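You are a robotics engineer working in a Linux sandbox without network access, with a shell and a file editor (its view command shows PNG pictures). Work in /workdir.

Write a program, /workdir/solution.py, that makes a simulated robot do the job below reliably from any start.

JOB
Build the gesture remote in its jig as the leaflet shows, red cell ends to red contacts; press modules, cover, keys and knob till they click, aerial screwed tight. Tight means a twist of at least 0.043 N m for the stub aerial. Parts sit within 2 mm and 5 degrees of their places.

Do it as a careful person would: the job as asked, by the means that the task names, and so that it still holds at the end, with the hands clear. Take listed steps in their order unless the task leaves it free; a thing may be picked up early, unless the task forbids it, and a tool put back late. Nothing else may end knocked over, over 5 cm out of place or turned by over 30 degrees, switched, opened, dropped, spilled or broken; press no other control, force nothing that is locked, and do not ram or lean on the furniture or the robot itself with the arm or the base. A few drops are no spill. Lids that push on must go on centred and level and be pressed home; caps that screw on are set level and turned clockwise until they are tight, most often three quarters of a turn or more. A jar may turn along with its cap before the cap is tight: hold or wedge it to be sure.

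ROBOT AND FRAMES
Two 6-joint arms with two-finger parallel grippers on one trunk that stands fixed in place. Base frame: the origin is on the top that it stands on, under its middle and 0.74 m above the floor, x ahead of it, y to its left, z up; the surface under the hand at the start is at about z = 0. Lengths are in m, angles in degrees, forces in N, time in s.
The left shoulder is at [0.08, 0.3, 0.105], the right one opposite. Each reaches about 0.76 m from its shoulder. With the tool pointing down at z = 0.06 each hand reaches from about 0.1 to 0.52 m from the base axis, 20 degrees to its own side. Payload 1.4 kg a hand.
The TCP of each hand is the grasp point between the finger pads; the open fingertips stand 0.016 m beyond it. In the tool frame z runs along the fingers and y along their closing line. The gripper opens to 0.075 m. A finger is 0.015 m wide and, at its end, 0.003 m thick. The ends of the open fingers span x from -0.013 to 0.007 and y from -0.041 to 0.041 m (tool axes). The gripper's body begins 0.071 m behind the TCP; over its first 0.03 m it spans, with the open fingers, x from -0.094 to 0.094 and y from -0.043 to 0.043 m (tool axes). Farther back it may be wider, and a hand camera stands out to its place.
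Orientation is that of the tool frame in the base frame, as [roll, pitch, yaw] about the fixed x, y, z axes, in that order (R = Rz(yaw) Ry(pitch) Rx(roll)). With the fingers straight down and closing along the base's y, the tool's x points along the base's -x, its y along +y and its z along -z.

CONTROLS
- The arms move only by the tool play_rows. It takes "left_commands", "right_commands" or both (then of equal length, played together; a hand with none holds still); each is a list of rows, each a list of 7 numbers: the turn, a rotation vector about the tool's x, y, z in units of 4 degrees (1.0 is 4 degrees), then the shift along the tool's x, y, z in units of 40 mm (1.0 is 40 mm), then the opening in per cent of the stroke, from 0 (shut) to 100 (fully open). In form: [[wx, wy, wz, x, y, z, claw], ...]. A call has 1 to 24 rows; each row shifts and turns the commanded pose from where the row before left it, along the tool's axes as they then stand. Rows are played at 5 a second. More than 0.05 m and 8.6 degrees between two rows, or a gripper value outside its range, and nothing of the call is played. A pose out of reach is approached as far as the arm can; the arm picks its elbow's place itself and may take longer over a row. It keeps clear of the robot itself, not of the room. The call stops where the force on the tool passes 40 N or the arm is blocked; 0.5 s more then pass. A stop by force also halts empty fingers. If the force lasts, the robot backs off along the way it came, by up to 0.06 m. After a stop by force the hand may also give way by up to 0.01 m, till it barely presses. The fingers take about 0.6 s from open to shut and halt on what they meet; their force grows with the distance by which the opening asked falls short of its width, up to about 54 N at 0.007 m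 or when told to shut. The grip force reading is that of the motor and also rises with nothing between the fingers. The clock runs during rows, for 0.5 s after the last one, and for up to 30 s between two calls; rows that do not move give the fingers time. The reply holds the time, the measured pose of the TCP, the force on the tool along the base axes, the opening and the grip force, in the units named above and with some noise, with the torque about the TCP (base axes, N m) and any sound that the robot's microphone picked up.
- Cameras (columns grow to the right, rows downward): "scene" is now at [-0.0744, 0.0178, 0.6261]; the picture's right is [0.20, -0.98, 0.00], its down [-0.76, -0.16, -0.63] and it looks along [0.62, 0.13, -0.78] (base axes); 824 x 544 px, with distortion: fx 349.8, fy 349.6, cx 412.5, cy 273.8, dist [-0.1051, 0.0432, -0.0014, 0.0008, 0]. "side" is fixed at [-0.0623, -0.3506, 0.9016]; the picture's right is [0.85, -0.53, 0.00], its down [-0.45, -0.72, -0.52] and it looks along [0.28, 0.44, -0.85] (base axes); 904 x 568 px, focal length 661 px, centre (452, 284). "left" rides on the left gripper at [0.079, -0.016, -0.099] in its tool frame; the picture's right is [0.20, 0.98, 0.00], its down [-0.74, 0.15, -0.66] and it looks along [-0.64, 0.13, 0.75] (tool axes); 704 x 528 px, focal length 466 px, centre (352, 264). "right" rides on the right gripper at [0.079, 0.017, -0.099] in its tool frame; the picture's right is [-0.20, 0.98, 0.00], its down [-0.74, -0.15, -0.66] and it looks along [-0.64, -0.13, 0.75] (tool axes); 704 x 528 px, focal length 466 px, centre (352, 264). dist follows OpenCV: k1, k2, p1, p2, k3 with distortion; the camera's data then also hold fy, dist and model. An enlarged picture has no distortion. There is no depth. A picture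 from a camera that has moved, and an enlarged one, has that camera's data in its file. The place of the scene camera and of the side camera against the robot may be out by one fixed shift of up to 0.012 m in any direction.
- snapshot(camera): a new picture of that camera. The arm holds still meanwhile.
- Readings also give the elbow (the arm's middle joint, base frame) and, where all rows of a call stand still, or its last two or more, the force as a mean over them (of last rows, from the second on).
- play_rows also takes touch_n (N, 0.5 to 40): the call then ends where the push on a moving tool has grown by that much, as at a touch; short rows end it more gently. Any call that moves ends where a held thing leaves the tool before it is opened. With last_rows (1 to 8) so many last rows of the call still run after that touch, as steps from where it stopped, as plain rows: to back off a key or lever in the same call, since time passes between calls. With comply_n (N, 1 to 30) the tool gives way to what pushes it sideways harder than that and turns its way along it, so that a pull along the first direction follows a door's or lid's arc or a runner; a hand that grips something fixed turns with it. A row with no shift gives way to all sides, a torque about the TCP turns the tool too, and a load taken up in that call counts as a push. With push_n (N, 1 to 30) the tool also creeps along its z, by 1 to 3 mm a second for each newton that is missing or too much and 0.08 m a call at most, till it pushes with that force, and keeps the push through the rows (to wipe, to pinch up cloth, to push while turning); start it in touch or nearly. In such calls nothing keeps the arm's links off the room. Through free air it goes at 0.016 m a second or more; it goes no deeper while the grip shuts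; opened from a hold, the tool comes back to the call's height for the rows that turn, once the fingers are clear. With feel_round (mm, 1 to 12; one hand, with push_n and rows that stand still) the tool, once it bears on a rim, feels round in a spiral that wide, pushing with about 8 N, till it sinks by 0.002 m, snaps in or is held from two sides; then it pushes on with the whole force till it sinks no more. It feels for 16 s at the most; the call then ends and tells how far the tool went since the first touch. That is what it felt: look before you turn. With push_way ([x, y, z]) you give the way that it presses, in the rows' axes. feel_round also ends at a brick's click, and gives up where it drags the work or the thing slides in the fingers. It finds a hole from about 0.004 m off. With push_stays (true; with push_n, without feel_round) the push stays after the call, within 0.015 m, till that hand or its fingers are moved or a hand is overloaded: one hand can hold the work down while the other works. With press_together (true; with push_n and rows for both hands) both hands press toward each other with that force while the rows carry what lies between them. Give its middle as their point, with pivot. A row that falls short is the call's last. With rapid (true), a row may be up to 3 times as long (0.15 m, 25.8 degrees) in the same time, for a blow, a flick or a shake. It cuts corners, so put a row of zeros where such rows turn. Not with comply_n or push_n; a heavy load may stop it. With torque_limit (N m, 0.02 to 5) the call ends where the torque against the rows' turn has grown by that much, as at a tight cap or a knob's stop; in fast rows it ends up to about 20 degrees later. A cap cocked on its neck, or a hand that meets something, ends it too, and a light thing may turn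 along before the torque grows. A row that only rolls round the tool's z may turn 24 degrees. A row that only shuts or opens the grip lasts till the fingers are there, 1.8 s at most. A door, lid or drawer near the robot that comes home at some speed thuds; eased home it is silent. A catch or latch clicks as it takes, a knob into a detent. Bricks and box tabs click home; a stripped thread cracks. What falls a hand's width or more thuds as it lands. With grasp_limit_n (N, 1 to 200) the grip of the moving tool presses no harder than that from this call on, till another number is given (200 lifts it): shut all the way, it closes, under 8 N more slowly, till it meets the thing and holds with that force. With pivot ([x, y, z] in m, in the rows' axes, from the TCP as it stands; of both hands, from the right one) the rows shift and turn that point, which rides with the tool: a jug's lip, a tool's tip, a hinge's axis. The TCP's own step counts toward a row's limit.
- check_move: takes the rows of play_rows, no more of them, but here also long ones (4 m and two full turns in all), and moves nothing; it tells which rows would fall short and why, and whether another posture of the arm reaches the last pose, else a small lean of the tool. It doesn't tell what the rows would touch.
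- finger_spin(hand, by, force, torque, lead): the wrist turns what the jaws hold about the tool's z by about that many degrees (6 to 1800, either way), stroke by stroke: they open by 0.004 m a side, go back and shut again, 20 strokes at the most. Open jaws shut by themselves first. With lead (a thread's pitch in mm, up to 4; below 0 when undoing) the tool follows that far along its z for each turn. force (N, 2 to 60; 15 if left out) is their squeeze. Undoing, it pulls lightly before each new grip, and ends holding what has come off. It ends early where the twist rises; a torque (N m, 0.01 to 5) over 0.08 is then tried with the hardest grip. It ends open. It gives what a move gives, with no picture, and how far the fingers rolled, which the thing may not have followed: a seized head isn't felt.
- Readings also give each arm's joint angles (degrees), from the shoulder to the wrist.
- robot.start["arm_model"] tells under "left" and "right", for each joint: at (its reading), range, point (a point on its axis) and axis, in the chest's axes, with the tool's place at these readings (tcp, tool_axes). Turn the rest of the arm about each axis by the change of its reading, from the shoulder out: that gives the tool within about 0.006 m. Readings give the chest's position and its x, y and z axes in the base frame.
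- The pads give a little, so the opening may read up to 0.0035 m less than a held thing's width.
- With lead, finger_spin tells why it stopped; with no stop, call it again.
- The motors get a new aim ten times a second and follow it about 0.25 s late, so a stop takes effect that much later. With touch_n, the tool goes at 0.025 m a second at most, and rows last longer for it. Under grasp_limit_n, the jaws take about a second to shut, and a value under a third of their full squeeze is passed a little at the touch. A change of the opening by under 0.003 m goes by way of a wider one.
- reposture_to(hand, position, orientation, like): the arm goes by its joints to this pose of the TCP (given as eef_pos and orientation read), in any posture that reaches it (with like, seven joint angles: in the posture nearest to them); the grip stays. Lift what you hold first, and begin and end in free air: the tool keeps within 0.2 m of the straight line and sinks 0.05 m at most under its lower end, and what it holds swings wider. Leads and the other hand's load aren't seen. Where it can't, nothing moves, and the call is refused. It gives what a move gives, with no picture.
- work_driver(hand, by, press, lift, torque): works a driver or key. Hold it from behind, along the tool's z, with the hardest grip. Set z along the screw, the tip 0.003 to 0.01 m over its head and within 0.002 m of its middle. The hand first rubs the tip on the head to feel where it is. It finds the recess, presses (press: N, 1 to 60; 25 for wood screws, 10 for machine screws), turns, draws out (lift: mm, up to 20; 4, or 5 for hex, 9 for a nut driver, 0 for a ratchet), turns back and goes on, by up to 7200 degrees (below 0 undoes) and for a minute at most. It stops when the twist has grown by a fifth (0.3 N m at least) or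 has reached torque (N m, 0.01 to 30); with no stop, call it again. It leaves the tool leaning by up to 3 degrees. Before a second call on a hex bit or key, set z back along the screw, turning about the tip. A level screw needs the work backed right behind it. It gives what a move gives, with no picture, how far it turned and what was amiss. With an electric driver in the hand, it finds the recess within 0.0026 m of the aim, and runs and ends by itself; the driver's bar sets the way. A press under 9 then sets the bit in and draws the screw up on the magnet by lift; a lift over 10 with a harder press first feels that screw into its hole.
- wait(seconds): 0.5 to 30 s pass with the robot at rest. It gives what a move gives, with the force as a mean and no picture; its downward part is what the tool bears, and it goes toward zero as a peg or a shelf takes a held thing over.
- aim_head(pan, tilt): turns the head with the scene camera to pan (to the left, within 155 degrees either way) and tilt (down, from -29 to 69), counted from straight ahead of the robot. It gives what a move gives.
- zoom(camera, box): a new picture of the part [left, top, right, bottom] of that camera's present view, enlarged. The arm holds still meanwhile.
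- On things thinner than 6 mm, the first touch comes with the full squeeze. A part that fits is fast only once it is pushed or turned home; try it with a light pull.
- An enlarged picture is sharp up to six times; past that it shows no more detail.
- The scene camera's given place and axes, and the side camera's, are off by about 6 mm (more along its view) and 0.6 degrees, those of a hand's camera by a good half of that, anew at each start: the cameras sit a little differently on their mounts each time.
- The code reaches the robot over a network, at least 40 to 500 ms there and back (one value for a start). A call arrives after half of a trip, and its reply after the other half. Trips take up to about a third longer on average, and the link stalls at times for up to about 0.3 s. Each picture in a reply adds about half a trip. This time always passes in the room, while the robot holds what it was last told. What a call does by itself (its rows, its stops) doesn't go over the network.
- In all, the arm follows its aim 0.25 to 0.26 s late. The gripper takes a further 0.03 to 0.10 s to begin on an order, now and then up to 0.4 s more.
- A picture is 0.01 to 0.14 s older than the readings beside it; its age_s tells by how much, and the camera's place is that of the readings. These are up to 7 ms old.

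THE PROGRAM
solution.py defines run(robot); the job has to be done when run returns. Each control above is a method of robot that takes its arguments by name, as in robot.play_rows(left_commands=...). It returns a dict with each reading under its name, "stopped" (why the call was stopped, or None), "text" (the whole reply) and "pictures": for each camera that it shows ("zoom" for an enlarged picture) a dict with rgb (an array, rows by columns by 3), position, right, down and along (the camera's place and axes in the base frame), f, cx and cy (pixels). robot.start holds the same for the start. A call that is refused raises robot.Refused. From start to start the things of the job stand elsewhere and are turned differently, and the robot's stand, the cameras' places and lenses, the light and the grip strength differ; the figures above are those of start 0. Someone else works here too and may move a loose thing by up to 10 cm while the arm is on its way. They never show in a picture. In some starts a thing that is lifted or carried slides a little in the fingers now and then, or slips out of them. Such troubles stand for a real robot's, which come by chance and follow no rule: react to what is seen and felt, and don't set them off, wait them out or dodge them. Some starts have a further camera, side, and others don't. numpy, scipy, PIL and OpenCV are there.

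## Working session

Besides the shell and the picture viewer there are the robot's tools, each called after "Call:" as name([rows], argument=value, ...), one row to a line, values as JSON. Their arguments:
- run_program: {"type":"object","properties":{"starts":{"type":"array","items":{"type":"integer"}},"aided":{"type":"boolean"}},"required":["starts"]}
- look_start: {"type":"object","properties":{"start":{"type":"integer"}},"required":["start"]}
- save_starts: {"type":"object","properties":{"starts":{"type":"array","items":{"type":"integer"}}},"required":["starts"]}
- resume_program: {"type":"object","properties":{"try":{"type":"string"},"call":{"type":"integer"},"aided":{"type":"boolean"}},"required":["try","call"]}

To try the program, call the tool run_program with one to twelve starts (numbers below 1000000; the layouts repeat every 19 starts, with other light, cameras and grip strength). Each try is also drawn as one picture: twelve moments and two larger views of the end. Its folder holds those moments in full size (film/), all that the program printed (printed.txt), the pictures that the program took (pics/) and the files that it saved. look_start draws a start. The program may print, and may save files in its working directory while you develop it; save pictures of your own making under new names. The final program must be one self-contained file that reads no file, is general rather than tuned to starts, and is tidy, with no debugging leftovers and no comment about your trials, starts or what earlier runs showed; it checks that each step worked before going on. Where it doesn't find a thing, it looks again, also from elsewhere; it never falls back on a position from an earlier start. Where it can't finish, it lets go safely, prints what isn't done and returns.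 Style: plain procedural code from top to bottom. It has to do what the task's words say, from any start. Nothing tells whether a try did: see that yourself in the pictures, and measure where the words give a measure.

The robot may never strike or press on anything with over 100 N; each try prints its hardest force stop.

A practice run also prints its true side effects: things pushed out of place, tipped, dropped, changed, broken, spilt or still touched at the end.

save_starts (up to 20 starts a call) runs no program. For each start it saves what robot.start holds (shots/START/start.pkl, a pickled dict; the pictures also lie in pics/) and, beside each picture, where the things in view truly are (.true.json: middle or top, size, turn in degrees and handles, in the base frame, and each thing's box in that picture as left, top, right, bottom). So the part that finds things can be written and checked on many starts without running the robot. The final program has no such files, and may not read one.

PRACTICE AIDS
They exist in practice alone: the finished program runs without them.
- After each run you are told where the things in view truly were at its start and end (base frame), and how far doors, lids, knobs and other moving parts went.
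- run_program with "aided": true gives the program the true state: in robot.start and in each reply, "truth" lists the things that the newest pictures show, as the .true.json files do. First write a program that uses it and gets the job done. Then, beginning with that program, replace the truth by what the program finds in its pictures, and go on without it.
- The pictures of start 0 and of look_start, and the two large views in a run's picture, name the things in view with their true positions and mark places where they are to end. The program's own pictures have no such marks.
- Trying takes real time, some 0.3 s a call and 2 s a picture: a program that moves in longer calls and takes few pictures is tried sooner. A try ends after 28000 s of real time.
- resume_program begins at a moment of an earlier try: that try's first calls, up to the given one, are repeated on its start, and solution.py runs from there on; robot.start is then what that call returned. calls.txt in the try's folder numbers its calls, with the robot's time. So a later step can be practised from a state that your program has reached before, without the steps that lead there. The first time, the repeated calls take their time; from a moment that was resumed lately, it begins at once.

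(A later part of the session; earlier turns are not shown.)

```bash
cd /workdir; cat src/00_head.py src/10_geometry.py src/15_things.py src/17_parts.py
```

```text
"""Builds the gesture remote in its jig: cells, board, modules, cover, keys, knob and aerial.

Things are found by fitting their shapes to the pictures. The arms are calibrated on the tray, and every
grip and every placing is aimed with the hand's own camera and checked afterwards.
"""
import cv2
import numpy as np
from scipy.ndimage import gaussian_filter
from scipy.spatial.transform import Rotation

cv2.setNumThreads(1)


# ---------------------------------------------------------------- poses, singly or in stacks

MM = 0.001
AHEAD, ASIDE, UP = np.eye(3)


def unit(v):
    return v / (np.linalg.norm(v, axis=-1, keepdims=True) + 1e-12)


def cross_matrix(v):
    return np.cross(np.eye(3), np.asarray(v, float)[..., None, :])


def rotation(vector):
    angle = np.linalg.norm(vector, axis=-1)[..., None, None]
    K = cross_matrix(unit(np.asarray(vector, float)))
    return np.eye(3) + np.sin(angle) * K + (1 - np.cos(angle)) * (K @ K)


def rotation_vector(R):
    return Rotation.from_matrix(R).as_rotvec()


def turn(axis, degrees):
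    return rotation(unit(np.asarray(axis, float)) * np.radians(degrees)[..., None])


def angle_between(a, b):
    cosine = np.sum(unit(np.asarray(a, float)) * unit(np.asarray(b, float)), -1)
    return np.degrees(np.arccos(np.clip(cosine, -1, 1)))


def turn_between(a, b):
    """The shortest turn that takes direction a to direction b."""
    axis = np.cross(a, b)
    if np.linalg.norm(axis) < 1e-9:
        axis = np.cross(a, ASIDE if abs(a[1]) < 0.9 else AHEAD)
    return turn(axis, angle_between(a, b))


def heading(direction):
    return np.degrees(np.arctan2(direction[..., 1], direction[..., 0]))


def pose(position=(0, 0, 0), R=np.eye(3)):
    position = np.asarray(position, float)
    T = np.zeros(np.broadcast_shapes(position.shape[:-1], R.shape[:-2]) + (4, 4))
    T[..., :3, :3], T[..., :3, 3], T[..., 3, 3] = R, position, 1
    return T


def inverse(T):
    R = np.swapaxes(T[..., :3, :3], -1, -2)
    return pose(-(R @ T[..., :3, 3:])[..., 0], R)


def carry(T, points):
    return np.asarray(points) @ np.swapaxes(T[..., :3, :3], -1, -2) + (T[..., None, :3, 3] if T.ndim > 2 else T[:3, 3])


def shifted(T, shift):
    return pose(T[..., :3, 3] + shift, T[..., :3, :3])


def nudged(T, step, about=None):
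    """T shifted by step[:3] and turned by step[3:] about a point, both in the outer frame's axes."""
    about = T[:3, 3] if about is None else about
    R = rotation(step[3:])
    return pose(about + R @ (T[:3, 3] - about) + step[:3], R @ T[:3, :3])


def difference(A, B):
    """The step that takes pose B to pose A."""
    return np.concatenate([A[..., :3, 3] - B[..., :3, 3],
                           rotation_vector(A[..., :3, :3] @ np.swapaxes(B[..., :3, :3], -1, -2))], -1)


def apart(A, B):
    """How far two poses lie apart, in mm and in degrees."""
    step = difference(A, B)
    return np.linalg.norm(step[..., :3], axis=-1) / MM, np.degrees(np.linalg.norm(step[..., 3:], axis=-1))


def spread(shift, angle):
    """The weights of a guess at a pose that may be off by so many mm and degrees, along and about x, y and z."""
    return np.diag(np.r_[np.ones(3) * shift * MM, np.radians(np.ones(3) * angle)] ** -2.0)


def weights_from(weights, offset):
    """Weights that hold at a point, as seen from a pose from which that point lies at the offset."""
    lever = np.eye(6)
    lever[:3, 3:] = -cross_matrix(offset)
    return lever.T @ weights @ lever


def loosened(weights, slack):
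    """The weights of a pose that is off by both of two errors."""
    return np.linalg.inv(np.linalg.inv(weights) + np.linalg.inv(slack))


# ---------------------------------------------------------------- shapes, built from convex solids given in mm

def box(colour, x, y, z0, z1, wide, deep):
    ring = np.array([[-1, -1], [1, -1], [1, 1], [-1, 1]]) * [wide / 2, deep / 2] + [x, y]
    return colour, np.c_[ring, [z0] * 4], np.c_[ring, [z1] * 4]


def cone(colour, x, y, z0, z1, across, across_top=None, sides=16):
    a = (np.arange(sides) + 0.5) * 2 * np.pi / sides
    ring = np.c_[np.cos(a), np.sin(a)] / (1 + np.cos(np.pi / sides))
    return (colour, np.c_[ring * across + [x, y], [z0] * sides],
            np.c_[ring * (across_top or across) + [x, y], [z1] * sides])


def walls(colour, x, y, z0, z1, wide, deep, thick):
    return ([box(colour, x, y + s * (deep - thick) / 2, z0, z1, wide, thick) for s in (-1, 1)]
            + [box(colour, x + s * (wide - thick) / 2, y, z0, z1, thick, deep - 2 * thick) for s in (-1, 1)])


def set_at(T, solids):
    return [(colour, carry(T, low * MM) / MM, carry(T, high * MM) / MM) for colour, low, high in solids]


def make_shape(solids):
    """Corners, face planes and edges of a list of solids."""
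    corners, planes, edges, faces, owner, first, rings = [], [], [], [], [], [], []
    for index, (_, low, high) in enumerate(solids):
        n, c0, f0 = len(low), len(corners), len(planes)
        points = np.vstack([low, high]) * MM
        i, j = np.arange(n), (np.arange(n) + 1) % n
        normals = np.vstack([np.cross(points[j] - points[i] + points[n + j] - points[n + i], points[n + i] - points[i]),
                             np.cross(points[1] - points[0], points[2] - points[1]),
                             np.cross(points[n + 1] - points[n], points[n + 2] - points[n + 1])])
        anchors = np.vstack([points[:n], points[0], points[n]])
        normals = unit(normals * 1e6)
        normals *= np.sign(np.sum(normals * (anchors - points.mean(0)), 1))[:, None]
        corners += list(points)
        planes += list(np.c_[normals, np.sum(normals * anchors, 1)])
        edges += list(c0 + np.r_[np.c_[i, j], np.c_[n + i, n + j], np.c_[j, n + j]])
        faces += list(f0 + np.r_[np.c_[i, [n] * n], np.c_[i, [n + 1] * n], np.c_[i, j]])
        owner += [index] * (n + 2)
        first.append(f0)
        rings.append(slice(c0, c0 + 2 * n))
    corners = np.array(corners)
    return {'corners': corners, 'planes': np.array(planes), 'edges': np.array(edges), 'faces': np.array(faces),
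            'owner': np.array(owner), 'first': np.array(first), 'rings': rings, 'colours': [s[0] for s in solids],
            'low': corners.min(0), 'high': corners.max(0), 'middle': (corners.min(0) + corners.max(0)) / 2,
            'radius': np.linalg.norm(corners - (corners.min(0) + corners.max(0)) / 2, axis=1).max()}


def cast_rays(shape, T, origin, directions):
    """Distance at which each ray first meets the shape (inf if never), and the face that it meets."""
    planes, first = shape['planes'].astype(np.float32), shape['first']
    slope = planes[:, :3] @ (directions @ T[:3, :3]).T.astype(np.float32)
    slope[np.abs(slope) < 1e-9] = 1e-9
    reach = (planes[:, 3] - planes[:, :3] @ carry(inverse(T), origin).astype(np.float32))[:, None] / slope
    entering = np.where(slope < 0, reach, -np.inf)
    leaving = np.where(slope > 0, reach, np.inf)
    distance, face = np.full(len(directions), np.inf), np.zeros(len(directions), int)
    for a, b in zip(first, np.r_[first[1:], len(planes)]):
        near = entering[a:b].max(0)
        hit = (near < leaving[a:b].min(0)) & (near > 0) & (near < distance)
        distance[hit] = near[hit]
        face[hit] = a + entering[a:b, hit].argmax(0)
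    return distance, face


# ---------------------------------------------------------------- the things of the job
# The remote's own frame has x to the right and y away, as in the leaflet, and begins under the tray's middle.

COLOURS = {
    'mat': (92, 121, 105), 'wood': (168, 141, 108), 'rim': (135, 100, 62), 'jig': (174, 149, 110),
    'tray': (190, 188, 185), 'board': (26, 88, 44), 'cover': (52, 53, 58), 'black': (27, 26, 27),
    'finger': (50, 49, 46), 'grey': (115, 122, 122), 'brass': (110, 100, 25), 'white': (232, 230, 228),
    'red': (160, 32, 26), 'orange': (200, 92, 16), 'yellow': (212, 170, 14), 'green': (46, 128, 60),
    'blue': (38, 76, 158), 'purple': (98, 55, 149), 'any': (np.nan,) * 3,
}
MATT = ('mat', 'wood', 'rim', 'jig')
MAT_TOP = 18 * MM
TABLE_ENDS = (-680, 612)
CELL_ROWS = {28: 1, 0: -1, -28: 1}
PINS = [(-68, 36), (68, -20)]
KEYS = {'blue': (-8, -4), 'purple': (22, -4), 'yellow': (52, -4), 'green': (-8, -33), 'red': (22, -33), 'white': (52, -33)}
KNOB, STUD, BUZZER = (-60, -20), (69, 34), (-33, -20)
TRAY_FLOOR, TRAY_RIM, BOARD_SEAT, COVER_SEAT, COVER_HEIGHT = 3.4, 17.5, 18.9, 13.6, 26

TABLE = [box('wood', 0, 0, -60, -18, 2400, 2400)]
MAT = [box('mat', 0, 15, -0.05, 0, 680, 320), box('rim', 0, 15, -18, -0.05, 680, 320)]
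PEGS = [box('jig', x, y + dy, 0, 4.5, 5.5, 3.5) for x in (-170, -130) for y in (-38, -74, -110) for dy in (-8.5, 8.5)]
RAILS = [box('jig', x, 90, 0, 10, 8, 70) for x in (-255, -175)]
LEAFLET = [box('any', 0, 288 + rise / 3, -18, rise + 20, 2400, 200) for rise in range(-18, 260, 20)]
WALL = [box('any', TABLE_ENDS[0] - 200, 0, -18, 1000, 400, 2400)]
JIG = walls('jig', 0, 0, 0, 8.8, 184.7, 120.8, 7.2)
TRAY = [box('tray', 0, 0, 0, TRAY_FLOOR, 160.8, 96.8)] + walls('tray', 0, 0, 0, TRAY_RIM, 168, 104, 3.6)
TRAY_INSIDE = (
    [cone('tray', x, y, TRAY_FLOOR, BOARD_SEAT, 7, sides=12)
     for x, y in [(68, 36), (-68, -36), (40, 0), (-40, 0), (0, 42), (0, -42)]]
    + [cone('tray', x, y, z0, z1, across, sides=12)
       for x, y in PINS for z0, z1, across in [(TRAY_FLOOR, BOARD_SEAT, 10), (BOARD_SEAT, 25, 4.2)]]
    + [box('red' if end == red else 'black', 27 * end, y, TRAY_FLOOR, 14.7, 2.9, 16)
       for y, red in CELL_ROWS.items() for end in (-1, 1)]
    + [box('tray', x, y + dy, TRAY_FLOOR, 10.5, 6, 3.3) for y in CELL_ROWS for x in (-20, 20) for dy in (-8.85, 8.85)]
    + [box('red', 11 * red, y, TRAY_FLOOR, TRAY_FLOOR + 0.1, *size)
       for y, red in CELL_ROWS.items() for size in [(6.4, 1.2), (1.2, 6.4)]])
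STEMS = ([cone('grey', x, y, 21, 27, 4.4, sides=12) for x, y in KEYS.values()]
         + [cone('any', *KNOB, 21, 29, 5.8, sides=12), cone('brass', *STUD, 21, 29, 4.8, sides=12)])
BOARD = ([box('board', 0, 0, 0, 1.6, 152, 88)] + [cone('any', x, y, 1.6, 1.65, 5.1, sides=12) for x, y in PINS]
         + [solid for x, y in KEYS.values()
            for solid in (box('black', x, y, 1.6, 11, 12, 12), cone('grey', x, y, 11, 21, 8, sides=12))]
         + [box('any', *KNOB, 1.6, 9.6, 14, 14), cone('any', *KNOB, 9.6, 21, 8.2, sides=12),
            cone('any', *STUD, 1.6, 21, 8, sides=12), box('black', *BUZZER, 1.6, 7.4, 6, 6)]
         + [box('black', x, y, 1.6, 7.4, wide, 3.6) for x, y, wide in [(-45, 30, 12), (0, 28, 30), (43, 30, 16)]]
         + [box('black', -48, 4, 1.6, 3, 14, 9), box('black', -28, 6, 1.6, 3, 7, 5)] + STEMS)
COVER = ([box('cover', 0, 0, 0, COVER_HEIGHT, 168, 104)] + walls('cover', 0, 28, COVER_HEIGHT, 36, 60, 36, 3)
         + [cone('any', x, y, COVER_HEIGHT, COVER_HEIGHT + 0.05, 10) for x, y in list(KEYS.values()) + [KNOB, STUD]]
         + [box('any', 0, 28, COVER_HEIGHT, COVER_HEIGHT + 0.05, 46, 22)])
CELL = set_at(pose(R=turn(ASIDE, 90)), [cone(colour, 0, 0, *sizes, sides=24) for colour, *sizes in [
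    ('any', -24.9, -24.8, 10.6), ('black', -24.8, 9.7, 13.95), ('red', 9.7, 23, 13.95), ('any', 23, 23.1, 10.6), ('any', 23.1, 25.1, 5)]])
AERIAL = [cone('brass', 0, 0, 0, 9, 12.8, sides=24), cone('black', 0, 0, 9, 32, 13, sides=24),
          cone('black', 0, 0, 32, 78, 13, 9.1, sides=24), cone('black', 0, 0, 78, 81, 9.1, 6.3, sides=24)]
BUZZER_BODY = (walls('black', 0, 0, 0, 7, 12.7, 12.7, 2)
               + [cone('black', 0, 0, 7, 14.4, 16, sides=24), cone('grey', 0, 0, 14.4, 14.45, 3)])


def module_body(colour, plate, socket, body, top, chip_colour, chip):
    return (walls('black', 0, 0, 0, 7.2, *socket, 2) + [box(colour, 0, 0, 7.2, 8.4, *plate), box(colour, 0, 0, 8.4, top, *body),
                                                        box(chip_colour, 0, 0, top, top + chip[2], *chip[:2])])


def cap_body(colour, across, shoulder, top, across_top):
    return [cone('any', 0, 0, -0.05, 0, 7), cone(colour, 0, 0, 0, shoulder, across, sides=32),
            cone(colour, 0, 0, shoulder, top, across, across_top, sides=32)]


def finger_solids(opening):
    """Both fingers in the tool frame, from rings of z, least x, most x, inner y and outer y."""
    rings = [(15.5, -4, 7, 0, 2), (6, -12.8, 6.9, -0.1, 4.2), (-10, -27, 7.1, 0.5, 6.4), (-35, -48.8, 7.6, 2, 16),
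             (-57.5, -74, 8, 3, 25.3)]
    solids = []
    for side in (-1, 1):
        outlines = [np.array([[x, side * (opening / MM / 2 + y), z] for x, y in [(x1, y0), (x0, y0), (x0, y1), (x1, y1)]])
                    for z, x0, x1, y0, y1 in rings]
        solids += [('finger', upper, lower) for lower, upper in zip(outlines, outlines[1:])]
    return solids


PALM = [box('finger', -38, 0, -85, -57, 94, 130)]
FINGERTIP = 15.5 * MM


def grips_across(centre, closing, width, depths, slides=((0, 0, 0),), pitches=range(-180, 180, 10), cost=0.0, fitting=True):
    """Ways to grip a part, in its frame and in mm: the fingertips reach past the centre by one of the depths."""
    closing = unit(np.array(closing, float))
    down = -UP if abs(closing[2]) < 0.5 else AHEAD
    grips = []
    for y in (closing, -closing):
        for pitch in pitches:
            z = turn(y, pitch) @ down
            R = np.c_[np.cross(y, z), y, z]
            for depth in depths:
                for slide in slides:
                    grips.append((pose((np.add(centre, slide) + depth * z) * MM - FINGERTIP * z, R), width * MM,
                                  cost + 0.15 * (max(depths) - depth) + 0.04 * np.linalg.norm(slide), fitting))
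    return grips


def turns_about(axis, count):
    return pose(R=turn(axis, np.arange(count) * 360 / count))


def tipped(about, degrees):
    """Which way is up, in a part's frame, when it lies tipped about that axis of its own."""
    return [turn(about, d) @ UP for d in degrees]


def make_part(name, kind, solids, place, turns, grips, rests, entry, colour, leans=()):
    """A part: its place in the remote, the turns that leave it the same, its ways to lie, and its depth of entry in mm."""
    frames, widths, costs, fitting = [np.array(column) for column in zip(*grips)]
    return {'name': name, 'kind': kind, 'solids': solids, 'shape': make_shape(solids), 'place': place, 'turns': turns,
            'grips': frames, 'widths': widths, 'costs': costs, 'fitting': fitting, 'rests': np.array(rests),
            'lies': list(rests) + list(leans), 'entry': entry * MM, 'colour': colour, 'T': None, 'done': False, 'tries': 0}


def place_at(x, y, z, facing=0):
    return pose(np.array([x, y, z]) * MM, turn(UP, facing))


def make_cap(name, kind, colour, spot, across, shoulder, top, across_top, seat):
    grips = (grips_across((0, 0, top / 2), ASIDE, across, (2, 3.5, 5), [(0, 0, 0), (0, 0, 2)])
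             + grips_across((0, 0, top / 2), UP, top, (2, 5), pitches=[0], cost=1, fitting=False))
    return make_part(name, kind, cap_body(colour, across, shoulder, top, across_top), place_at(*spot, seat),
                     turns_about(UP, 24), grips, tipped(ASIDE, (0, 90, 180)), 8, colour)


def make_module(name, colour, spot, plate, leans, *body):
    grips = (grips_across((0, 0, 8), ASIDE, plate[1], (2.5, 4, 5.5), [(0, 0, 0), (-4, 0, 0), (4, 0, 0)])
             + grips_across((0, 0, 8), AHEAD, plate[0], (2.5, 4, 5.5), [(0, 0, 0), (0, -3, 0), (0, 3, 0)], cost=0.3)
             + grips_across((0, 0, 6.5), UP, 13, (2, 5), pitches=range(0, 360, 90), cost=2, fitting=False))
    rests = tipped(AHEAD, (0, 180) + leans[0]) + tipped(ASIDE, leans[1])
    return make_part(name, 'module', module_body(colour, plate, *body), place_at(*spot, BOARD_SEAT + 1.6),
                     turns_about(UP, 2), grips, rests, 6, colour, tipped(AHEAD, [19]))


def make_parts():
    """The parts in the leaflet's order."""
    some_pitch = range(-30, 31, 10)
    cell_grips = (grips_across((0, 0, 0), ASIDE, 14, (1.5, 3, 4.5), [(x, 0, 0) for x in (0, -5, 5, -10, 10, -14.5, 14.5)],
                               range(-90, 91, 10))
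                  + grips_across((0, 0, 0), AHEAD, 50, (2, 4.5), pitches=[0], cost=2, fitting=False))
    board_grips = (grips_across((-8, -18.5, 7.5), ASIDE, 41, [2.5], [(0, 0, 0), (30, 0, 0)], some_pitch)
                   + grips_across((7, -4, 7.5), AHEAD, 42, [2.5], [(0, 0, 0), (0, -29, 0)], some_pitch))
    cover_grips = (grips_across((0, 28, 31.5), ASIDE, 36, [2.5], [(0, 0, 0), (-18, 0, 0), (18, 0, 0)], some_pitch)
                   + grips_across((0, 22, 31.5), AHEAD, 60, [2.5], pitches=some_pitch, cost=0.3))
    buzzer_grips = ([grip for a in range(0, 90, 15) for grip in
                     grips_across((0, 0, 10), turn(UP, a) @ AHEAD, 16, (2, 3.5, 5), [(0, 0, 0), (0, 0, -1.5)])]
                    + grips_across((0, 0, 7), UP, 14.4, (2, 5), pitches=[0], cost=1, fitting=False))
    aerial_grips = (grips_across((0, 0, 24), ASIDE, 13, [8], pitches=[0])
                    + grips_across((0, 0, 28), ASIDE, 13, (2.5, 4), cost=0.5, fitting=False))
    return ([make_part('cell', 'cell', CELL, place_at(0, y, TRAY_FLOOR + 7, 90 - 90 * red), turns_about(AHEAD, 24), cell_grips,
                       tipped(ASIDE, (0, 90, -90)), 12, 'red', tipped(ASIDE, (-48, -24, 24, 48))) for y, red in CELL_ROWS.items()]
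            + [make_part('board', 'board', BOARD, place_at(0, 0, BOARD_SEAT), turns_about(UP, 1), board_grips, [UP], 7, 'board'),
               make_module('screen module', 'blue', (0, 28), (50, 28), ((39, 110), (46, 100)),
                           (36, 10), (48, 24), 13.6, 'black', (42.8, 19, 0.2)),
               make_module('tilt module', 'purple', (-45, 30), (22, 18), ((64, 90), (73, 90)),
                           (17.6, 11), (22, 18), 11.7, 'black', (7.5, 7, 1.2)),
               make_module('radio module', 'red', (43, 30), (26, 18), ((61, 102), (78, 102)),
                           (23, 10), (24, 16), 13.1, 'any', (15.8, 10.6, 0.4)),
               make_part('buzzer', 'module', BUZZER_BODY, place_at(*BUZZER, BOARD_SEAT + 1.6), turns_about(UP, 4), buzzer_grips,
                         tipped(ASIDE, (0, 80, 180)), 6, 'black'),
               make_part('cover', 'cover', COVER, place_at(0, 0, COVER_SEAT), turns_about(UP, 1), cover_grips, [UP], 4, 'black',
                         tipped(AHEAD, (-13, 13)) + tipped(ASIDE, (-11, 11)))]
            + [make_cap(colour + ' key', 'key', colour, spot, 16, 11, 12.3, 13.7, 40) for colour, spot in KEYS.items()]
            + [make_cap('knob', 'knob', 'orange', KNOB, 24, 14.7, 16.2, 21, 40),
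               make_part('aerial', 'aerial', AERIAL, place_at(*STUD, 40), turns_about(UP, 24), aerial_grips,
                         tipped(ASIDE, (0, 91)), 8, 'black')])
```

```bash
cd /workdir; cat src/45_motion.py src/70_skills.py
```

```text
# ---------------------------------------------------------------- moving

def note_reply(job, reply):
    for arm in job['arms']:
        if arm['side'] + '_eef_pos' in reply:
            arm['read'], arm['opening'] = reading(reply, arm['side']), reply[arm['side'] + '_grip_width']
    job['clicks'] += any(sound in str(reply.get('heard')) for sound in ('snap', 'click'))
    log_reply(job, reply)  #DEV
    return reply


def command_for(arm, T):
    """The pose to ask for, so that the tool truly gets to T."""
    q = joints_to_reach(arm, inverse(arm['fix']) @ T)
    if np.isnan(q).any():
        raise RuntimeError('a pose is out of reach')
    return forward(arm, q)


def rows_through(arm, commands, stride=0.04):
    rows = []
    for A, B in zip([arm['read']] + list(commands), commands):
        step, (mm, degrees) = difference(B, A), apart(B, A)
        count = int(max(mm * MM / stride, degrees / 8)) + 1
        stations = [nudged(A, step * k / count) for k in range(count + 1)]
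        for first, second in zip(stations, stations[1:]):
            D = inverse(first) @ second
            rows.append(np.r_[np.degrees(rotation_vector(D[:3, :3])) / 4, D[:3, 3] / 0.04])
    return rows


def play(job, arm, rows, still=0, **options):
    """Play rows, and make sure that nothing was lost or run into on the way."""
    rows = [[float(x) for x in row] + [arm['claw']] for row in list(rows) + [np.zeros(6)] * still]
    arm['parked'] = None
    for first in range(0, len(rows), 24):
        reply = note_reply(job, job['robot'].play_rows(**{arm['side'] + '_commands': rows[first:first + 24]}, **options))
        part = arm['held']
        if part is not None and ('left the tool' in str(reply['stopped']) or arm['opening'] < arm['held width'] - 5 * MM):
            arm['held'] = None
            raise RuntimeError('the %s slipped from the fingers' % part['name'])
        if reply['stopped'] and 'touch_n' not in options:
            raise RuntimeError('the %s hand was stopped' % arm['side'])


def glide(job, arm, T, still=1, stride=0.04, **options):
    play(job, arm, rows_through(arm, [command_for(arm, T)], stride), still, **options)


def settle(job, arm, T, within=0.6, tries=3):
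    """Correct the hand till it stands within so many mm of a pose."""
    for _ in range(tries):
        mm, degrees = apart(hand_pose(arm), T)
        if mm < within and degrees < 1.5 * within:
            break
        glide(job, arm, T, still=2)


def miss(arm, T):
    """How far the fingertips, or what they hold, are from where the tool pose T would have them, in mm."""
    tip = FINGERTIP * UP if arm['held'] is None else arm['in hand'][:3, 3]
    return (carry(hand_pose(arm), tip) - carry(T, tip)) / MM


def sink(job, arm, T, rises, square_within=0.5):
    """Come down on a pose by way of these heights in mm, mending at each what the joints' friction left of the last step.

    The wrist has the most play, so it is left alone while it is nearly square.
    """
    for rise in rises:
        aim, now = shifted(T, rise * MM * UP), hand_pose(arm)
        if miss(arm, aim)[2] > 0:
            glide(job, arm, shifted(now, -miss(arm, aim) * MM) if apart(aim, now)[1] < square_within else aim, stride=0.012)
            log(job, '   sink', rise, miss(arm, T), (difference(hand_pose(arm), T) * DEV_UNITS)[3:])  #DEV


def set_opening(arm, width):
    arm['claw'] = float(np.clip(width / 0.075 * 100, 0, 100))


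def lifted(arm, q, floor, pull):
    """Joint angles with the tool at least that high and drawn in, leaning it outward as far as the wrist needs."""
    T = forward(arm, q)
    across = turn(UP, np.degrees(q[:, 0])) @ ASIDE
    spots = T[:, :3, 3] + np.clip(floor - T[:, 2, 3], 0, None)[:, None] * UP - pull[:, None] * np.cross(across, UP)
    trials = joints_for(arm, pose(spots, turn(across, -np.arange(0, 62, 2.0)[:, None]) @ T[:, :3, :3]))
    fits = joint_room(trials) >= np.minimum(joint_room(q) - 0.01, 1.0)
    return np.where(fits.any(0)[:, None], trials[fits.argmax(0), np.arange(len(q))], q)


def above(arm, T, rise):
    """A pose that far over T, leant outward if the arm needs it."""
    q = joints_for(arm, command_for(arm, T))[None]
    return arm['fix'] @ true_pose(arm, lifted(arm, q, forward(arm, q)[0, 2, 3] + rise, np.zeros(1))[0])


def lift(job, arm, rise):
    """Rise straight out of a tight place: the joints that turn back are led through their play at once."""
    q = joints_for(arm, arm['read'])
    goal = joints_for(arm, command_for(arm, above(arm, hand_pose(arm), rise)))
    lead = np.clip(goal - q, -1.5 * JOINT_PLAY, 1.5 * JOINT_PLAY)
    play(job, arm, rows_through(arm, forward(arm, np.linspace(q, goal, int(rise / 0.008) + 2)[1:] + lead)), 1)


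def load_points(arm):
    """Points on the hand and what it holds, in the tool frame."""
    points = hand_points(np.eye(4), max(arm['opening'], arm['claw'] * 0.00075 * (arm['held'] is None)), 0.0)[::3]
    if arm['held'] is None:
        return points
    shape = arm['held']['shape']
    grid = np.stack(np.meshgrid(*[np.linspace(a, b, int((b - a) / 0.025) + 2) for a, b in zip(shape['low'], shape['high'])]), -1)
    return np.vstack([points, carry(arm['in hand'], grid.reshape(-1, 3))])


def route(job, arm, goal):
    """Joint angles on a way up, across and down to the goal's, clear of everything."""
    start = joints_for(arm, arm['read'])
    ends = forward(arm, np.array([start, goal]))
    mm, degrees = apart(*ends)
    far = mm > 60 or degrees > 30
    chart = widened(height_map(fixed_things(job) + loose_things(job, arm['held']), np.array([0.2, 0.0]), 0.8, 0.005), 0.012)
    share = np.linspace(0, 1, int(max(mm / 25, np.degrees(np.abs(goal - start)).max() / 5)) + 2)
    between, points, best = start + share[:, None] * (goal - start), load_points(arm), (np.inf, None)
    for floor in np.arange(ends[:, 2, 3].min(), 0.27, 0.015):
        for pull in (0, 0.04, -0.04, 0.08):
            if 10 * (floor + abs(pull)) < best[0]:
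                way = lifted(arm, between, floor, pull * np.clip(3 * np.sin(np.pi * share), 0, 1))
                swept = carry(true_pose(arm, way), points)
                sunk = np.maximum(heights_at(chart, swept) + 0.012, 0.072 * far) - swept[..., 2]
                risk = np.clip(np.maximum(sunk.max(1), 0.015 - body_gap(arm, way)), 0, 0.02).sum()
                cost = 10 * (floor + abs(pull)) + 100 * risk
                best = min(best, (cost, way), key=lambda pair: pair[0])
    rise = [lifted(arm, np.array([q] * 4), np.linspace(z, forward(arm, top)[2, 3], 5)[:4], np.zeros(4))
            for q, z, top in [(start, ends[0, 2, 3], best[1][0]), (goal, ends[1, 2, 3], best[1][-1])]]
    return np.vstack([rise[0], best[1], rise[1][::-1]])


def thinned(commands):
    """The poses without those that a single row can pass by."""
    kept = [commands[0]]
    for here, then in zip(commands[1:], commands[2:]):
        mm, degrees = apart(then, kept[-1])
        legs = np.diff([kept[-1][:3, 3], here[:3, 3], then[:3, 3]], axis=0)
        if mm > 39 or degrees > 7.9 or np.linalg.norm(np.cross(*legs)) > 0.004 * max(mm * MM, 0.002):
            kept.append(here)
    return kept[1:] + [commands[-1]]


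def travel(job, arm, T):
    """Take the hand to a pose by a safe way, with the other arm parked."""
    if apart(hand_pose(arm), T)[0] > 60:
        arm['fix'] = np.eye(4)
    goal = joints_for(arm, command_for(arm, T))
    for _ in range(3):
        play(job, arm, rows_through(arm, thinned(forward(arm, route(job, arm, goal)))), 1)
        mm, degrees = apart(hand_pose(arm), T)
        if mm < 20 and degrees < 6:
            return settle(job, arm, T, 2.5)
        log(job, 'travel fell short', mm, degrees)  #DEV
    raise RuntimeError('the %s hand did not get through' % arm['side'])


def park(job, arm, short_by=0):
    """Put an arm aside, out of the other's way and the scene camera's."""
    swing = max(arm['rest'] - short_by, -25)
    if arm['parked'] != swing:
        travel(job, arm, rest_pose(arm, swing))
        arm['parked'] = swing


def take_turn(job, arm):
    """Clear the bench for this arm."""
    for other in job['arms']:
        if other is not arm:
            park(job, other)


# ---------------------------------------------------------------- taking, carrying and setting down

GRIP_FORCE = 40


def look_at(job, arm, part):
    """Measure a loose part from the hand; that it lies on mat or table also tells the hand's height. False if it is not there."""
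    shape = part['shape']
    middle, big = carry(part['T'], shape['middle']), shape['radius'] > 0.05
    view = take_view(job, arm['side']) if big else take_view(job, arm['side'], middle, 0.06 + shape['radius'])
    set_exposure(job, view)
    locate_hand(job, arm, view, [2.0, 2.0, 0.2], 0.1)
    if big:
        found = max((refine(job, view, part, part['T'], tilt, (0, -3, 3)) for tilt in (1.5, 5)), key=lambda one: one['share'])
        found = found if found['share'] > 0.25 and found['fill'] > 0.3 else None
    else:
        found = search(job, view, part, project(view, middle), 0.022)
    log_view(job, 'look ' + part['name'], view, [(shape, found['T'])] if found else [], name=part['name'], before=part['T'])  #DEV
    log(job, 'look', part['name'], found and (found['share'], found['fill']), found and (carry(found['T'], shape['middle']) - middle) / MM, found and angle_between(found['T'][:3, 2], UP), found and lowest(part, found['T']) / MM)  #DEV
    part['T'] = found['T'] if found else None
    if found:
        gap = min((lowest(part, part['T']) - level for level in (0.0, MAT_TOP)), key=abs)
        if gap < 4 * MM:
            sight = carry(part['T'], shape['middle']) - view['T'][:3, 3]
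            part['T'], arm['fix'] = shifted(part['T'], -gap * sight / sight[2]), shifted(arm['fix'], -0.7 * gap * sight / sight[2])
    return found is not None


def widest_gap(job, part, T, width, gaps):
    """The first of the gaps, in mm beside a part, that leaves the fingers clear of other things; else the last."""
    charts = surroundings(job, T[:3, 3], part)
    return MM * next((gap for gap in gaps if crowding(charts, T[None], np.array([width]), gap * MM)[0] < 1), gaps[-1])


def let_go(job, arm, gap, rise=0.03):
    set_opening(arm, arm['held width'] + 2 * gap)
    arm['held'] = None
    play(job, arm, [], 2)
    lift(job, arm, rise)


def hover(job, part):
    """Plan a grip, and bring the hand over the part till what it sees there no longer changes the plan."""
    looked = None
    for count in range(6):
        plan = plan_part(job, part, looked if count > 2 else None)
        arm, target = plan['arm'], plan['from'] @ part['grips'][plan['grip']]
        rise = max(0.03, carry(part['T'], part['shape']['corners'])[:, 2].max() + 0.015 - (target[2, 3] - FINGERTIP))
        mm, degrees = apart(hand_pose(arm), above(arm, target, rise))
        log(job, 'plan', part['name'], arm['side'], plan['cost'], plan['home'], 'tilt', angle_between(target[:3, 2], -UP), mm, degrees)  #DEV
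        if looked is arm and mm < 20 and degrees < 25:
            return plan, target, rise
        take_turn(job, arm)
        set_opening(arm, part['widths'][plan['grip']] + 0.012)
        travel(job, arm, above(arm, target, rise))
        if not look_at(job, arm, part):
            raise RuntimeError('the %s is not where it was' % part['name'])
        looked = arm
    raise RuntimeError('found no steady way to grip the %s' % part['name'])


def pick_up(job, part):
    """Take a part, and give the plan for it."""
    plan, target, rise = hover(job, part)
    arm, width = plan['arm'], part['widths'][plan['grip']]
    gap = widest_gap(job, part, target, width, (5, 3.5, 2.5))
    set_opening(arm, width + 2 * gap)
    settle(job, arm, above(arm, target, rise), 2.0, 1)
    sink(job, arm, target, (rise / MM - 8, 14, 9, 4, 0), 0.8)
    if miss(arm, target)[2] > 1.5:
        sink(job, arm, target, [0], 0.8)
    if np.linalg.norm(miss(arm, target)) > 3.5:
        lift(job, arm, 0.03)
        raise RuntimeError('the fingers did not get round the %s' % part['name'])
    arm['claw'], arm['held width'] = 0.0, width
    play(job, arm, [], 3, grasp_limit_n=GRIP_FORCE)
    log(job, 'grip', width / MM, arm['opening'] / MM, miss(arm, target), 'gap', gap / MM)  #DEV
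    if not -4 * MM < arm['opening'] - width < 2.5 * MM:
        arm['held width'] = max(width, arm['opening'])
        let_go(job, arm, gap)
        raise RuntimeError('the fingers missed the %s' % part['name'])
    off = carry(inverse(hand_pose(arm)), target[:3, 3]) * [1, 0, 1]
    arm['held'], arm['in hand'], arm['taken at'] = part, pose(off) @ inverse(part['grips'][plan['grip']]), hand_pose(arm)
    arm['taken level'], part['T'] = lowest(part, part['T']), None
    lift(job, arm, 0.03)
    return plan


def look_in_hand(job, arm, mm=2.0):
    """Measure how the held part lies in the fingers; where it has slid, search more widely.

    The distance of a small part shows only roughly in its size, so what the grip told of it still counts.
    """
    part = arm['held']
    shape, big = part['shape'], part['shape']['radius'] > 0.05
    for slide, pitches in ((mm, [0]), (4.0, [0, -12, 12, -25, 25, -40, 40])):
        middle = carry(hand_pose(arm) @ arm['in hand'], shape['middle'])
        view = take_view(job, arm['side'], None if big else middle, 0.014 + 0.004 * slide + 1.6 * shape['radius'])
        hand, others, size, fits = hand_pose(arm), bench_things(job), view['f'] / 0.14 * MM, []
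        pads, axes = carry(hand, 0.012 * UP), np.kron(np.eye(2), hand[:3, :3])
        for pitch in pitches:
            guess = nudged(hand @ arm['in hand'], np.r_[0, 0, 0, hand[:3, 1] * np.radians(pitch / (1 + 2 * big))], pads)
            weights = weights_from(axes @ spread([slide, 0.8, slide], [1.5, 2.5 * slide, 1.5]) @ axes.T, pads - guess[:3, 3])
            T = coarse_align(view, shape, guess, others, int(2.5 * slide * size))
            fits.append(fit_edges([view], shape, T, others, guess, weights, [max(2, int(r * size)) for r in (1.8, 1.0, 0.5, 0.4)]))
        T, share, _ = max(fits, key=lambda fit: fit[1] * (1 if fit is fits[0] else 0.92))
        log(job, 'in hand', part['name'], share, difference(inverse(hand) @ T, arm['in hand']) * DEV_UNITS, 'w', arm['opening'] / MM)  #DEV
        log_view(job, 'hand ' + part['name'], view, [(shape, T)] + view['in front'])  #DEV
        if share > (0.33 if len(pitches) == 1 else 0.22):
            moved, sight = carry(T, shape['middle']) - carry(hand @ arm['in hand'], shape['middle']), unit(middle - view['T'][:3, 3])
            doubt = 0.5 * (not big and np.linalg.norm(np.cross(moved, sight)) < 2.5 * MM)
            arm['in hand'] = inverse(hand) @ shifted(T, -doubt * (moved @ sight) * sight)
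            return


def set_down(job, arm, T, level):
    """Set the held part down with the tool at about T, on a surface at that level."""
    part = arm['held']
    travel(job, arm, above(arm, T, 0.03))
    look_in_hand(job, arm)
    T = shifted(T, UP * (level - lowest(part, T @ arm['in hand'])))
    sink(job, arm, T, (15, 6), 1.0)
    glide(job, arm, T, touch_n=6)
    part['T'] = hand_pose(arm) @ arm['in hand']
    let_go(job, arm, widest_gap(job, part, hand_pose(arm), arm['held width'], (6, 4, 2.5)))
    look_at(job, arm, part)


def put_back(job):
    """Set whatever a hand still holds down where it was taken from."""
    for arm in job['arms']:
        if arm['held'] is not None:
            set_down(job, arm, arm['taken at'], arm['taken level'])
```

```bash
cd /workdir; cat src/60_plan.py src/40_room.py
```

```text
# ---------------------------------------------------------------- choosing grips

PICK_GAP, RELEASE_GAP, CELL_DROP = 2.5 * MM, 2.0 * MM, 5 * MM


def goal_of(job, part):
    return job['bench'] @ part['place']


def release_pose(job, part):
    """Where a part is let go: a cell a little over its cradle, which has no room for fingers; all else in its place."""
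    return shifted(goal_of(job, part), CELL_DROP * (part['kind'] == 'cell') * UP)


def levelled(part, T):
    """The same pose of a round part, turned about its axis so that its y lies level."""
    if len(part['turns']) < 12:
        return T
    axis = unit(rotation_vector(part['turns'][1, :3, :3]))
    trials = T @ pose(R=turn(axis, np.arange(360.0)))
    return trials[trials[:, 2, 2 if part['kind'] == 'cell' else 0].argmax()] if abs(T[2, :3] @ axis) < 0.9 else T


def grip_costs(job, part, T, fitting):
    """For each arm and each grip: the least cost of taking it with the part at T, and the pose of the part that it goes with."""
    charts = surroundings(job, carry(T, part['shape']['middle']), part)
    alike = T @ part['turns']
    tools = alike[:, None] @ part['grips']
    usable = ((angle_between(tools[..., :3, 2], -UP) < (32 if fitting else 52)) & (np.abs(tools[..., 2, 1]) < 0.55)
              & (part['fitting'] | (not fitting)))
    costs = np.full((2,) + usable.shape, np.inf)
    costs[:, usable] = [strain(arm, tools[usable]) + 6 * tools[usable][:, 2, 1] ** 2 for arm in job['arms']]
    usable = np.isfinite(costs).any(0)
    costs[:, usable] += crowding(charts, tools[usable], np.broadcast_to(part['widths'], usable.shape)[usable],
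                                 RELEASE_GAP if fitting else PICK_GAP)
    if not fitting:
        for arm, cost in zip(job['arms'], costs):
            mm, degrees = apart(tools[usable], hand_pose(arm))
            cost[usable] += np.minimum(degrees / 60, 0.5) + 0.3 * (mm > 120)
    return costs.min(1), alike[costs.argmin(1)]


def free_spots(job, part, arms):
    """Places on the mat or the table with room to put a part down, handy for the arms; and the headings that fit there."""
    shape, centre = part['shape'], np.array([0.3, 0.0])
    chart = widened(height_map(fixed_things(job) + loose_things(job, part), centre, 0.55, 0.004), 0.008)
    spots = np.stack(np.meshgrid(np.arange(0.12, 0.5, 0.015), np.arange(-0.4, 0.41, 0.015), [0.0]), -1).reshape(-1, 3)
    inside = within_mat(job, spots) / MM
    spots[:, 2] = np.where(inside > 0, MAT_TOP, 0.0)
    reach = sum(((np.linalg.norm(spots - arm['foot'], axis=1) - 0.3) / 0.08) ** 2 for arm in arms) + 1.0 * (inside < 0)
    spots, reach = spots[np.abs(inside) > 28], reach[np.abs(inside) > 28]
    found = []
    for margin in (0.03, 0.018, 0.008):
        if shape['radius'] < 0.05:
            half = np.array([1, 1]) * (shape['radius'] + margin)
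        else:
            half = shape['high'][:2] + margin / 3
        footprint = np.stack(np.meshgrid(*[np.linspace(-h, h, int(h / 0.006) + 2) for h in half], [0.0]), -1).reshape(-1, 3)
        footprint = footprint[np.linalg.norm(footprint, axis=1) <= (half[0] if shape['radius'] < 0.05 else 1)]
        footprints = carry(turns_about(UP, 24 if shape['radius'] >= 0.05 else 1), footprint)
        for index in np.argsort(reach)[:500]:
            if all(np.linalg.norm(spots[index] - other[0]) > 0.035 for other in found):
                fits = (heights_at(chart, footprints + spots[index]) < spots[index, 2] + 0.5 * MM).all(1)
                if fits.any():
                    found.append((spots[index], np.resize(fits, 24), (0.03 - margin) * 60))
                    if len(found) % 3 == 0:
                        break
    return found


def tipping(part, up):
    """For the upward directions in a part's frame: how far it would topple, and how far from upright it would then lie."""
    rests = carry(part['turns'], part['rests'])
    if len(part['turns']) > 12:
        axis = unit(rotation_vector(part['turns'][1, :3, :3]))
        off = np.abs(angle_between(up, axis)[..., None] - angle_between(part['rests'], axis))
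    else:
        off = angle_between(up[..., None, None, :], rests).min(-2)
    return off.min(-1), angle_between(part['rests'], UP)[off.argmin(-1)]


def put_downs(part, picks):
    """The best ways to set a part down level with the fingers, as near upright as can be: cost, grip, pitch, height, tilt."""
    grip, pitch = [a.ravel() for a in np.meshgrid(np.flatnonzero(np.isfinite(picks)), np.arange(-50, 51, 5.0))]
    tools = tool_pose(np.zeros(3), 0, pitch)
    parts = tools @ inverse(part['grips'][grip])
    topple, tilt = tipping(part, parts[:, 2, :3])
    keep = topple <= {'key': 26, 'knob': 31, 'module': 16, 'cell': 26}.get(part['kind'], 2)
    grip, pitch, tools, parts, topple, tilt = [a[keep] for a in (grip, pitch, tools, parts, topple, tilt)]
    resting = -carry(parts, part['shape']['corners'])[..., 2].min(1)
    height = np.maximum(resting, 1.5 * MM - carry(tools, HAND[:, :3])[..., 2].min(1))
    cost = (picks[grip] + part['costs'][grip] + (topple / 14) ** 2 + (height - resting) / MM + (pitch / 35) ** 2
            + np.where(tilt > 1, 6 + tilt / 12, 0))
    cost[height - resting > (3.5 if part['kind'] != 'aerial' else 0.5) * MM] = np.inf
    chosen, kinds = [], set()
    for i in np.argsort(cost):
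        kind = (pitch[i] // 10, tilt[i], tuple(np.round(part['grips'][grip[i], :3, 1])))
        if np.isfinite(cost[i]) and kind not in kinds and len(chosen) < 10:
            kinds.add(kind)
            chosen.append((cost[i] - (pitch[i] / 35) ** 2, grip[i], pitch[i], height[i], tilt[i]))
    return chosen


def onward_cost(job, part, T, places):
    """The cost of fitting a part from each of the upright poses, leaving aside what lies near it."""
    best = np.full(len(T), np.inf)
    for arm, costs in zip(job['arms'], places + part['costs']):
        grips = [g for g in np.argsort(costs)[:12] if np.isfinite(costs[g])]
        if grips:
            tools = (T[:, None] @ part['turns'][::max(1, len(part['turns']) // 4)])[:, :, None] @ part['grips'][grips]
            best = np.minimum(best, (strain(arm, tools) + costs[grips]).min((1, 2)))
    return best


def plan_part(job, part, only=None):
    """Choose arm and grip to take a part with, and where it goes then: home, or down again for a better grip."""
    if 'fittings' not in part:
        part['fittings'] = grip_costs(job, part, release_pose(job, part), True)
    (places, goals), (picks, poses) = part['fittings'], grip_costs(job, part, levelled(part, part['T']), False)
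    picks[[only is not None and arm is not only for arm in job['arms']]] += 5
    costs = picks + 1.5 * places + part['costs']
    a, g = np.unravel_index(costs.argmin(), costs.shape)
    best = {'cost': costs[a, g], 'arm': job['arms'][a], 'grip': g, 'from': poses[a, g], 'to': goals[a, g], 'home': True}
    fitter = job['arms'][places.min(1).argmin()]
    for a, arm in enumerate(job['arms']):
        if best['cost'] < picks[a].min() + 1.5 * places.min() + 3:
            continue
        ways = put_downs(part, picks[a])
        for spot, fits, squeeze in free_spots(job, part, [arm, fitter]) if ways else []:
            charts = surroundings(job, spot, part)
            for cost, g, pitch, height, tilt in ways:
                tools = tool_pose(spot + height * UP, np.arange(0, 360, 15.0), pitch)
                tools[:, :2, 3] += spot[:2] - carry(tools @ inverse(part['grips'][g]), part['shape']['middle'][None])[:, 0, :2]
                laid = tools @ inverse(part['grips'][g])
                costs = cost + 3 + squeeze + strain(arm, tools) + crowding(charts, tools, np.full(24, part['widths'][g]), PICK_GAP)
                costs[~fits[np.round(heading(laid[:, :3, 0]) / 15).astype(int) % 24]] = np.inf
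                if costs.min() > best['cost']:
                    continue
                if tilt < 1:
                    righted = pose(laid[:, :3, 3], np.array([turn_between(T[:3, 2], UP) @ T[:3, :3] for T in laid]))
                    costs += onward_cost(job, part, righted, 1.5 * places)
                else:
                    costs += 1.5 * places.min() + 3 * (tools[:, :3, 0] @ unit(spot - arm['foot'])) ** 2
                if costs.min() < best['cost']:
                    best = {'cost': costs.min(), 'arm': arm, 'grip': g, 'from': poses[a, g], 'to': laid[costs.argmin()],
                            'home': False}
    if not np.isfinite(best['cost']):
        raise RuntimeError('no way to grip the %s' % part['name'])
    return best


# ---------------------------------------------------------------- what stands in the hands' way

def built_solids(job):
    """What can be seen of the remote as far as it is built, in its own frame."""
    done = [part for part in job['parts'] if part['done']]
    kinds = [part['kind'] for part in done]
    if 'cover' in kinds:
        solids, hidden = set_at(place_at(0, 0, BOARD_SEAT), STEMS), ('cell', 'board', 'module')
    else:
        solids, hidden = ([], ('cell',)) if 'board' in kinds else (TRAY_INSIDE, ())
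    return TRAY + solids + [solid for part in done if part['kind'] not in hidden for solid in set_at(part['place'], part['solids'])]


def update_bench(job):
    job['remote shape'], job['bench shape'] = make_shape(built_solids(job)), make_shape(built_solids(job) + JIG + MAT)


def loose_things(job, but=None):
    return [(part['shape'], part['T']) for part in job['parts']
            if part['T'] is not None and not part['done'] and part is not but]


def fixed_things(job):
    feet = [cone('black', *(arm['foot'][:2] + arm['errors'][6:8]) / MM, 0, 130, 90) for arm in job['arms']]
    posts = feet + [cone('black', 0, 0, 0, 40, 100), cone('black', 0, 0, 0, 600, 50)]
    return [(job['bench shape'], job['bench']), (make_shape(PEGS + RAILS + LEAFLET + WALL), job['bench']), (make_shape(posts), np.eye(4))]


def within_mat(job, points):
    """How far points lie inside the mat's edge, in m."""
    right, away, _ = np.moveaxis(carry(inverse(job['bench']), points), -1, 0)
    return np.minimum(0.34 - np.abs(right), 0.16 - np.abs(away - 0.015))


def on_table(job, point):
    right, away, _ = carry(inverse(job['bench']), point) / MM
    return TABLE_ENDS[0] < right < TABLE_ENDS[1] and away < 200 and point[0] > 0.02


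def height_map(things, centre, half, step):
    """The heights of the things' tops on a square grid."""
    corner, size = centre[:2] - half, int(2 * half / step) + 1
    heights, outlines = np.zeros((size, size), np.float32), []
    for shape, T in things:
        points = carry(T, shape['corners'])
        cells = np.round((points[:, :2] - corner) / step * 16).astype(np.int32)
        outlines += [(points[ring, 2].max(), cells[ring]) for ring in shape['rings']]
    for top, cells in sorted(outlines, key=lambda outline: outline[0]):
        cv2.fillConvexPoly(heights, cv2.convexHull(cells), float(top), shift=4)
    return {'corner': corner, 'step': step, 'heights': heights}


def widened(chart, margin):
    size = 2 * int(round(margin / chart['step'])) + 1
    return {**chart, 'heights': cv2.dilate(chart['heights'], cv2.getStructuringElement(cv2.MORPH_ELLIPSE, (size, size)))}


def heights_at(chart, points):
    cells = np.clip(((points[..., :2] - chart['corner']) / chart['step'] + 0.5).astype(int), 0, len(chart['heights']) - 1)
    return chart['heights'][cells[..., 1], cells[..., 0]]


def hand_outline():
    """Points on the hand in its own frame, with how far each moves out with the held width and with the gap beside it."""
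    points = []
    for z, least, thick in [(15.5, -4, 2), (12.5, -7, 2.8), (9, -10, 3.6), (4, -14.5, 4.5), (-2, -20, 5.4), (-10, -27, 6.5),
                            (-22, -37.5, 11), (-38, -52, 17.5), (-57, -85, 26)]:
        for side in (-1, 1):
            along = np.linspace(least, 7, int(np.ceil((7 - least) / (5 if z > -12 else 15))) + 1)
            points += [(x, side * thick, z, side, side) for x in along]
            points += [(x, side * 0.7, z, side, side * out) for x in (along if z > 15 else (least, 7)) for out in (0, 0.7)]
    points += [(x, y, -58, 0, 0) for x in (-85, -60, -30, 0) for y in (-42, -20, 0, 20, 42)]
    points += [(x, y, z, 0, 0) for x, z in [(72, -90), (100, -100)] for y in (-32, -10, 10, 32)]
    points += [(x, y, -170, 0, 0) for x in (-80, -10) for y in (-40, 40)]
    return np.array(points) * [MM, MM, MM, 1, 1]


HAND = hand_outline()


def hand_points(T, width, gap):
    sideways = HAND[:, 3] * np.asarray(width)[..., None] / 2 + HAND[:, 4] * gap
    return carry(T, HAND[:, :3]) + sideways[..., None] * T[..., None, :3, 1]


def surroundings(job, centre, but):
    """Height maps round a place, each with the cost of a hand that is clear of it but not of the one before."""
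    fixed = fixed_things(job)
    hard, both = [height_map(things, centre, 0.22, MM) for things in (fixed, fixed + loose_things(job, but))]
    return [(widened(both, 4 * MM), 0.0), (widened(both, 2 * MM), 0.6), (widened(both, MM), 1.5), (both, 4.0),
            (widened(hard, MM), 9.0), (hard, 12.0)]


def crowding(charts, T, widths, gap):
    """The cost of the hand's nearness to other things at each of the poses."""
    cost = np.full(len(T), np.inf)
    for first in range(0, len(T), 1500):
        which = np.arange(first, min(first + 1500, len(T)))
        points = hand_points(T[which], widths[which], gap)
        for chart, price in charts:
            clear = (points[..., 2] > heights_at(chart, points) + 1.2 * MM).all(1)
            cost[which[clear]] = price
            which, points = which[~clear], points[~clear]
    return cost


def arm_balls(arm, q):
    """The centres of balls that cover an arm, from its foot to its hand."""
    shoulder, elbow, wrist, centre = np.moveaxis(arm_points(arm, q), -2, 0)
    links = [a + (b - a) * share for a, b in ((shoulder, elbow), (elbow, wrist)) for share in (0.25, 0.5, 0.75, 1.0)]
    hand = np.array([[-44, 0, -120], [-44, -30, -75], [-44, 30, -75], [-30, 0, -35], [80, 0, -100]]) * MM
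    foot = np.broadcast_to(arm['foot'] + 0.04 * UP, shoulder.shape)
    return np.concatenate([np.stack([foot, shoulder] + links + [centre], -2), carry(forward(arm, q), hand)], -2)


BALL_RADII = np.array([48, 45, 40, 40, 50, 60, 45, 35, 35, 42, 50, 38, 42, 42, 30, 26]) * MM
POST_BALLS = np.array([[-0.15 * z, 0, z, 0.025 if z else 0.06] for z in np.arange(0, 0.6, 0.04)])


def body_gap(arm, q):
    """How far an arm keeps from its own foot, the head's post, the other arm and the wall."""
    balls = arm_balls(arm, q).astype(np.float32)
    others = np.linalg.norm(balls[..., 3:, None, :] - arm['keep off'][:, :3].astype(np.float32), axis=-1) - arm['keep off'][:, 3]
    own = np.linalg.norm(balls[..., 11:, None, :] - balls[..., None, :5, :], axis=-1) - BALL_RADII[:5]
    return np.minimum.reduce([(others.min(-1) - BALL_RADII[3:]).min(-1), (own.min(-1) - BALL_RADII[11:]).min(-1) + 0.015,
                              (arm['wall'] - balls[..., 1] - BALL_RADII).min(-1)])


def rest_pose(arm, swing):
    return tool_pose(arm['foot'] + turn(UP, swing * arm['outward']) @ [0.33, 0, 0.2], swing * arm['outward'], 15)


def mark_out(job):
    """Choose how far aside each arm rests, and note what the other must then keep off."""
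    for arm in job['arms']:
        arm['wall'], arm['keep off'] = carry(job['bench'], [TABLE_ENDS[0] * MM, 0, 0])[1] - 0.015, POST_BALLS
        swings = np.arange(-10, 101, 5)
        clear = np.array([body_gap(arm, joints_for(arm, rest_pose(arm, swing))) > 0.025 for swing in swings])
        arm['rest'] = swings[max(np.cumprod(clear).sum() - 1, 0)]
    for arm, other in zip(job['arms'], job['arms'][::-1]):
        arm['keep off'] = np.r_[POST_BALLS, np.c_[arm_balls(other, joints_for(other, rest_pose(other, other['rest']))), BALL_RADII]]


def strain(arm, T, rise=0.03):
    """The cost of tool poses to an arm that must also get that far above them."""
    q = joints_to_reach(arm, np.stack([T, shifted(T, rise * UP)]))
    room, elbow = joint_room(q).min(0), np.nan_to_num(np.degrees(q[..., 2]).min(0))
    gap = np.full(room.shape, -1.0)
    gap[room > 1] = body_gap(arm, q[0][room > 1])
    cost = ((angle_between(T[..., :3, 2], -UP) / 28) ** 2 + 1.5 * np.clip(1 - room / 7, 0, None)
            + np.clip(45 - elbow, 0, None) / 12 + 5 * np.clip(1 - gap / 0.04, 0, None) ** 2)
    return np.where(gap > 0, cost, np.inf)
```

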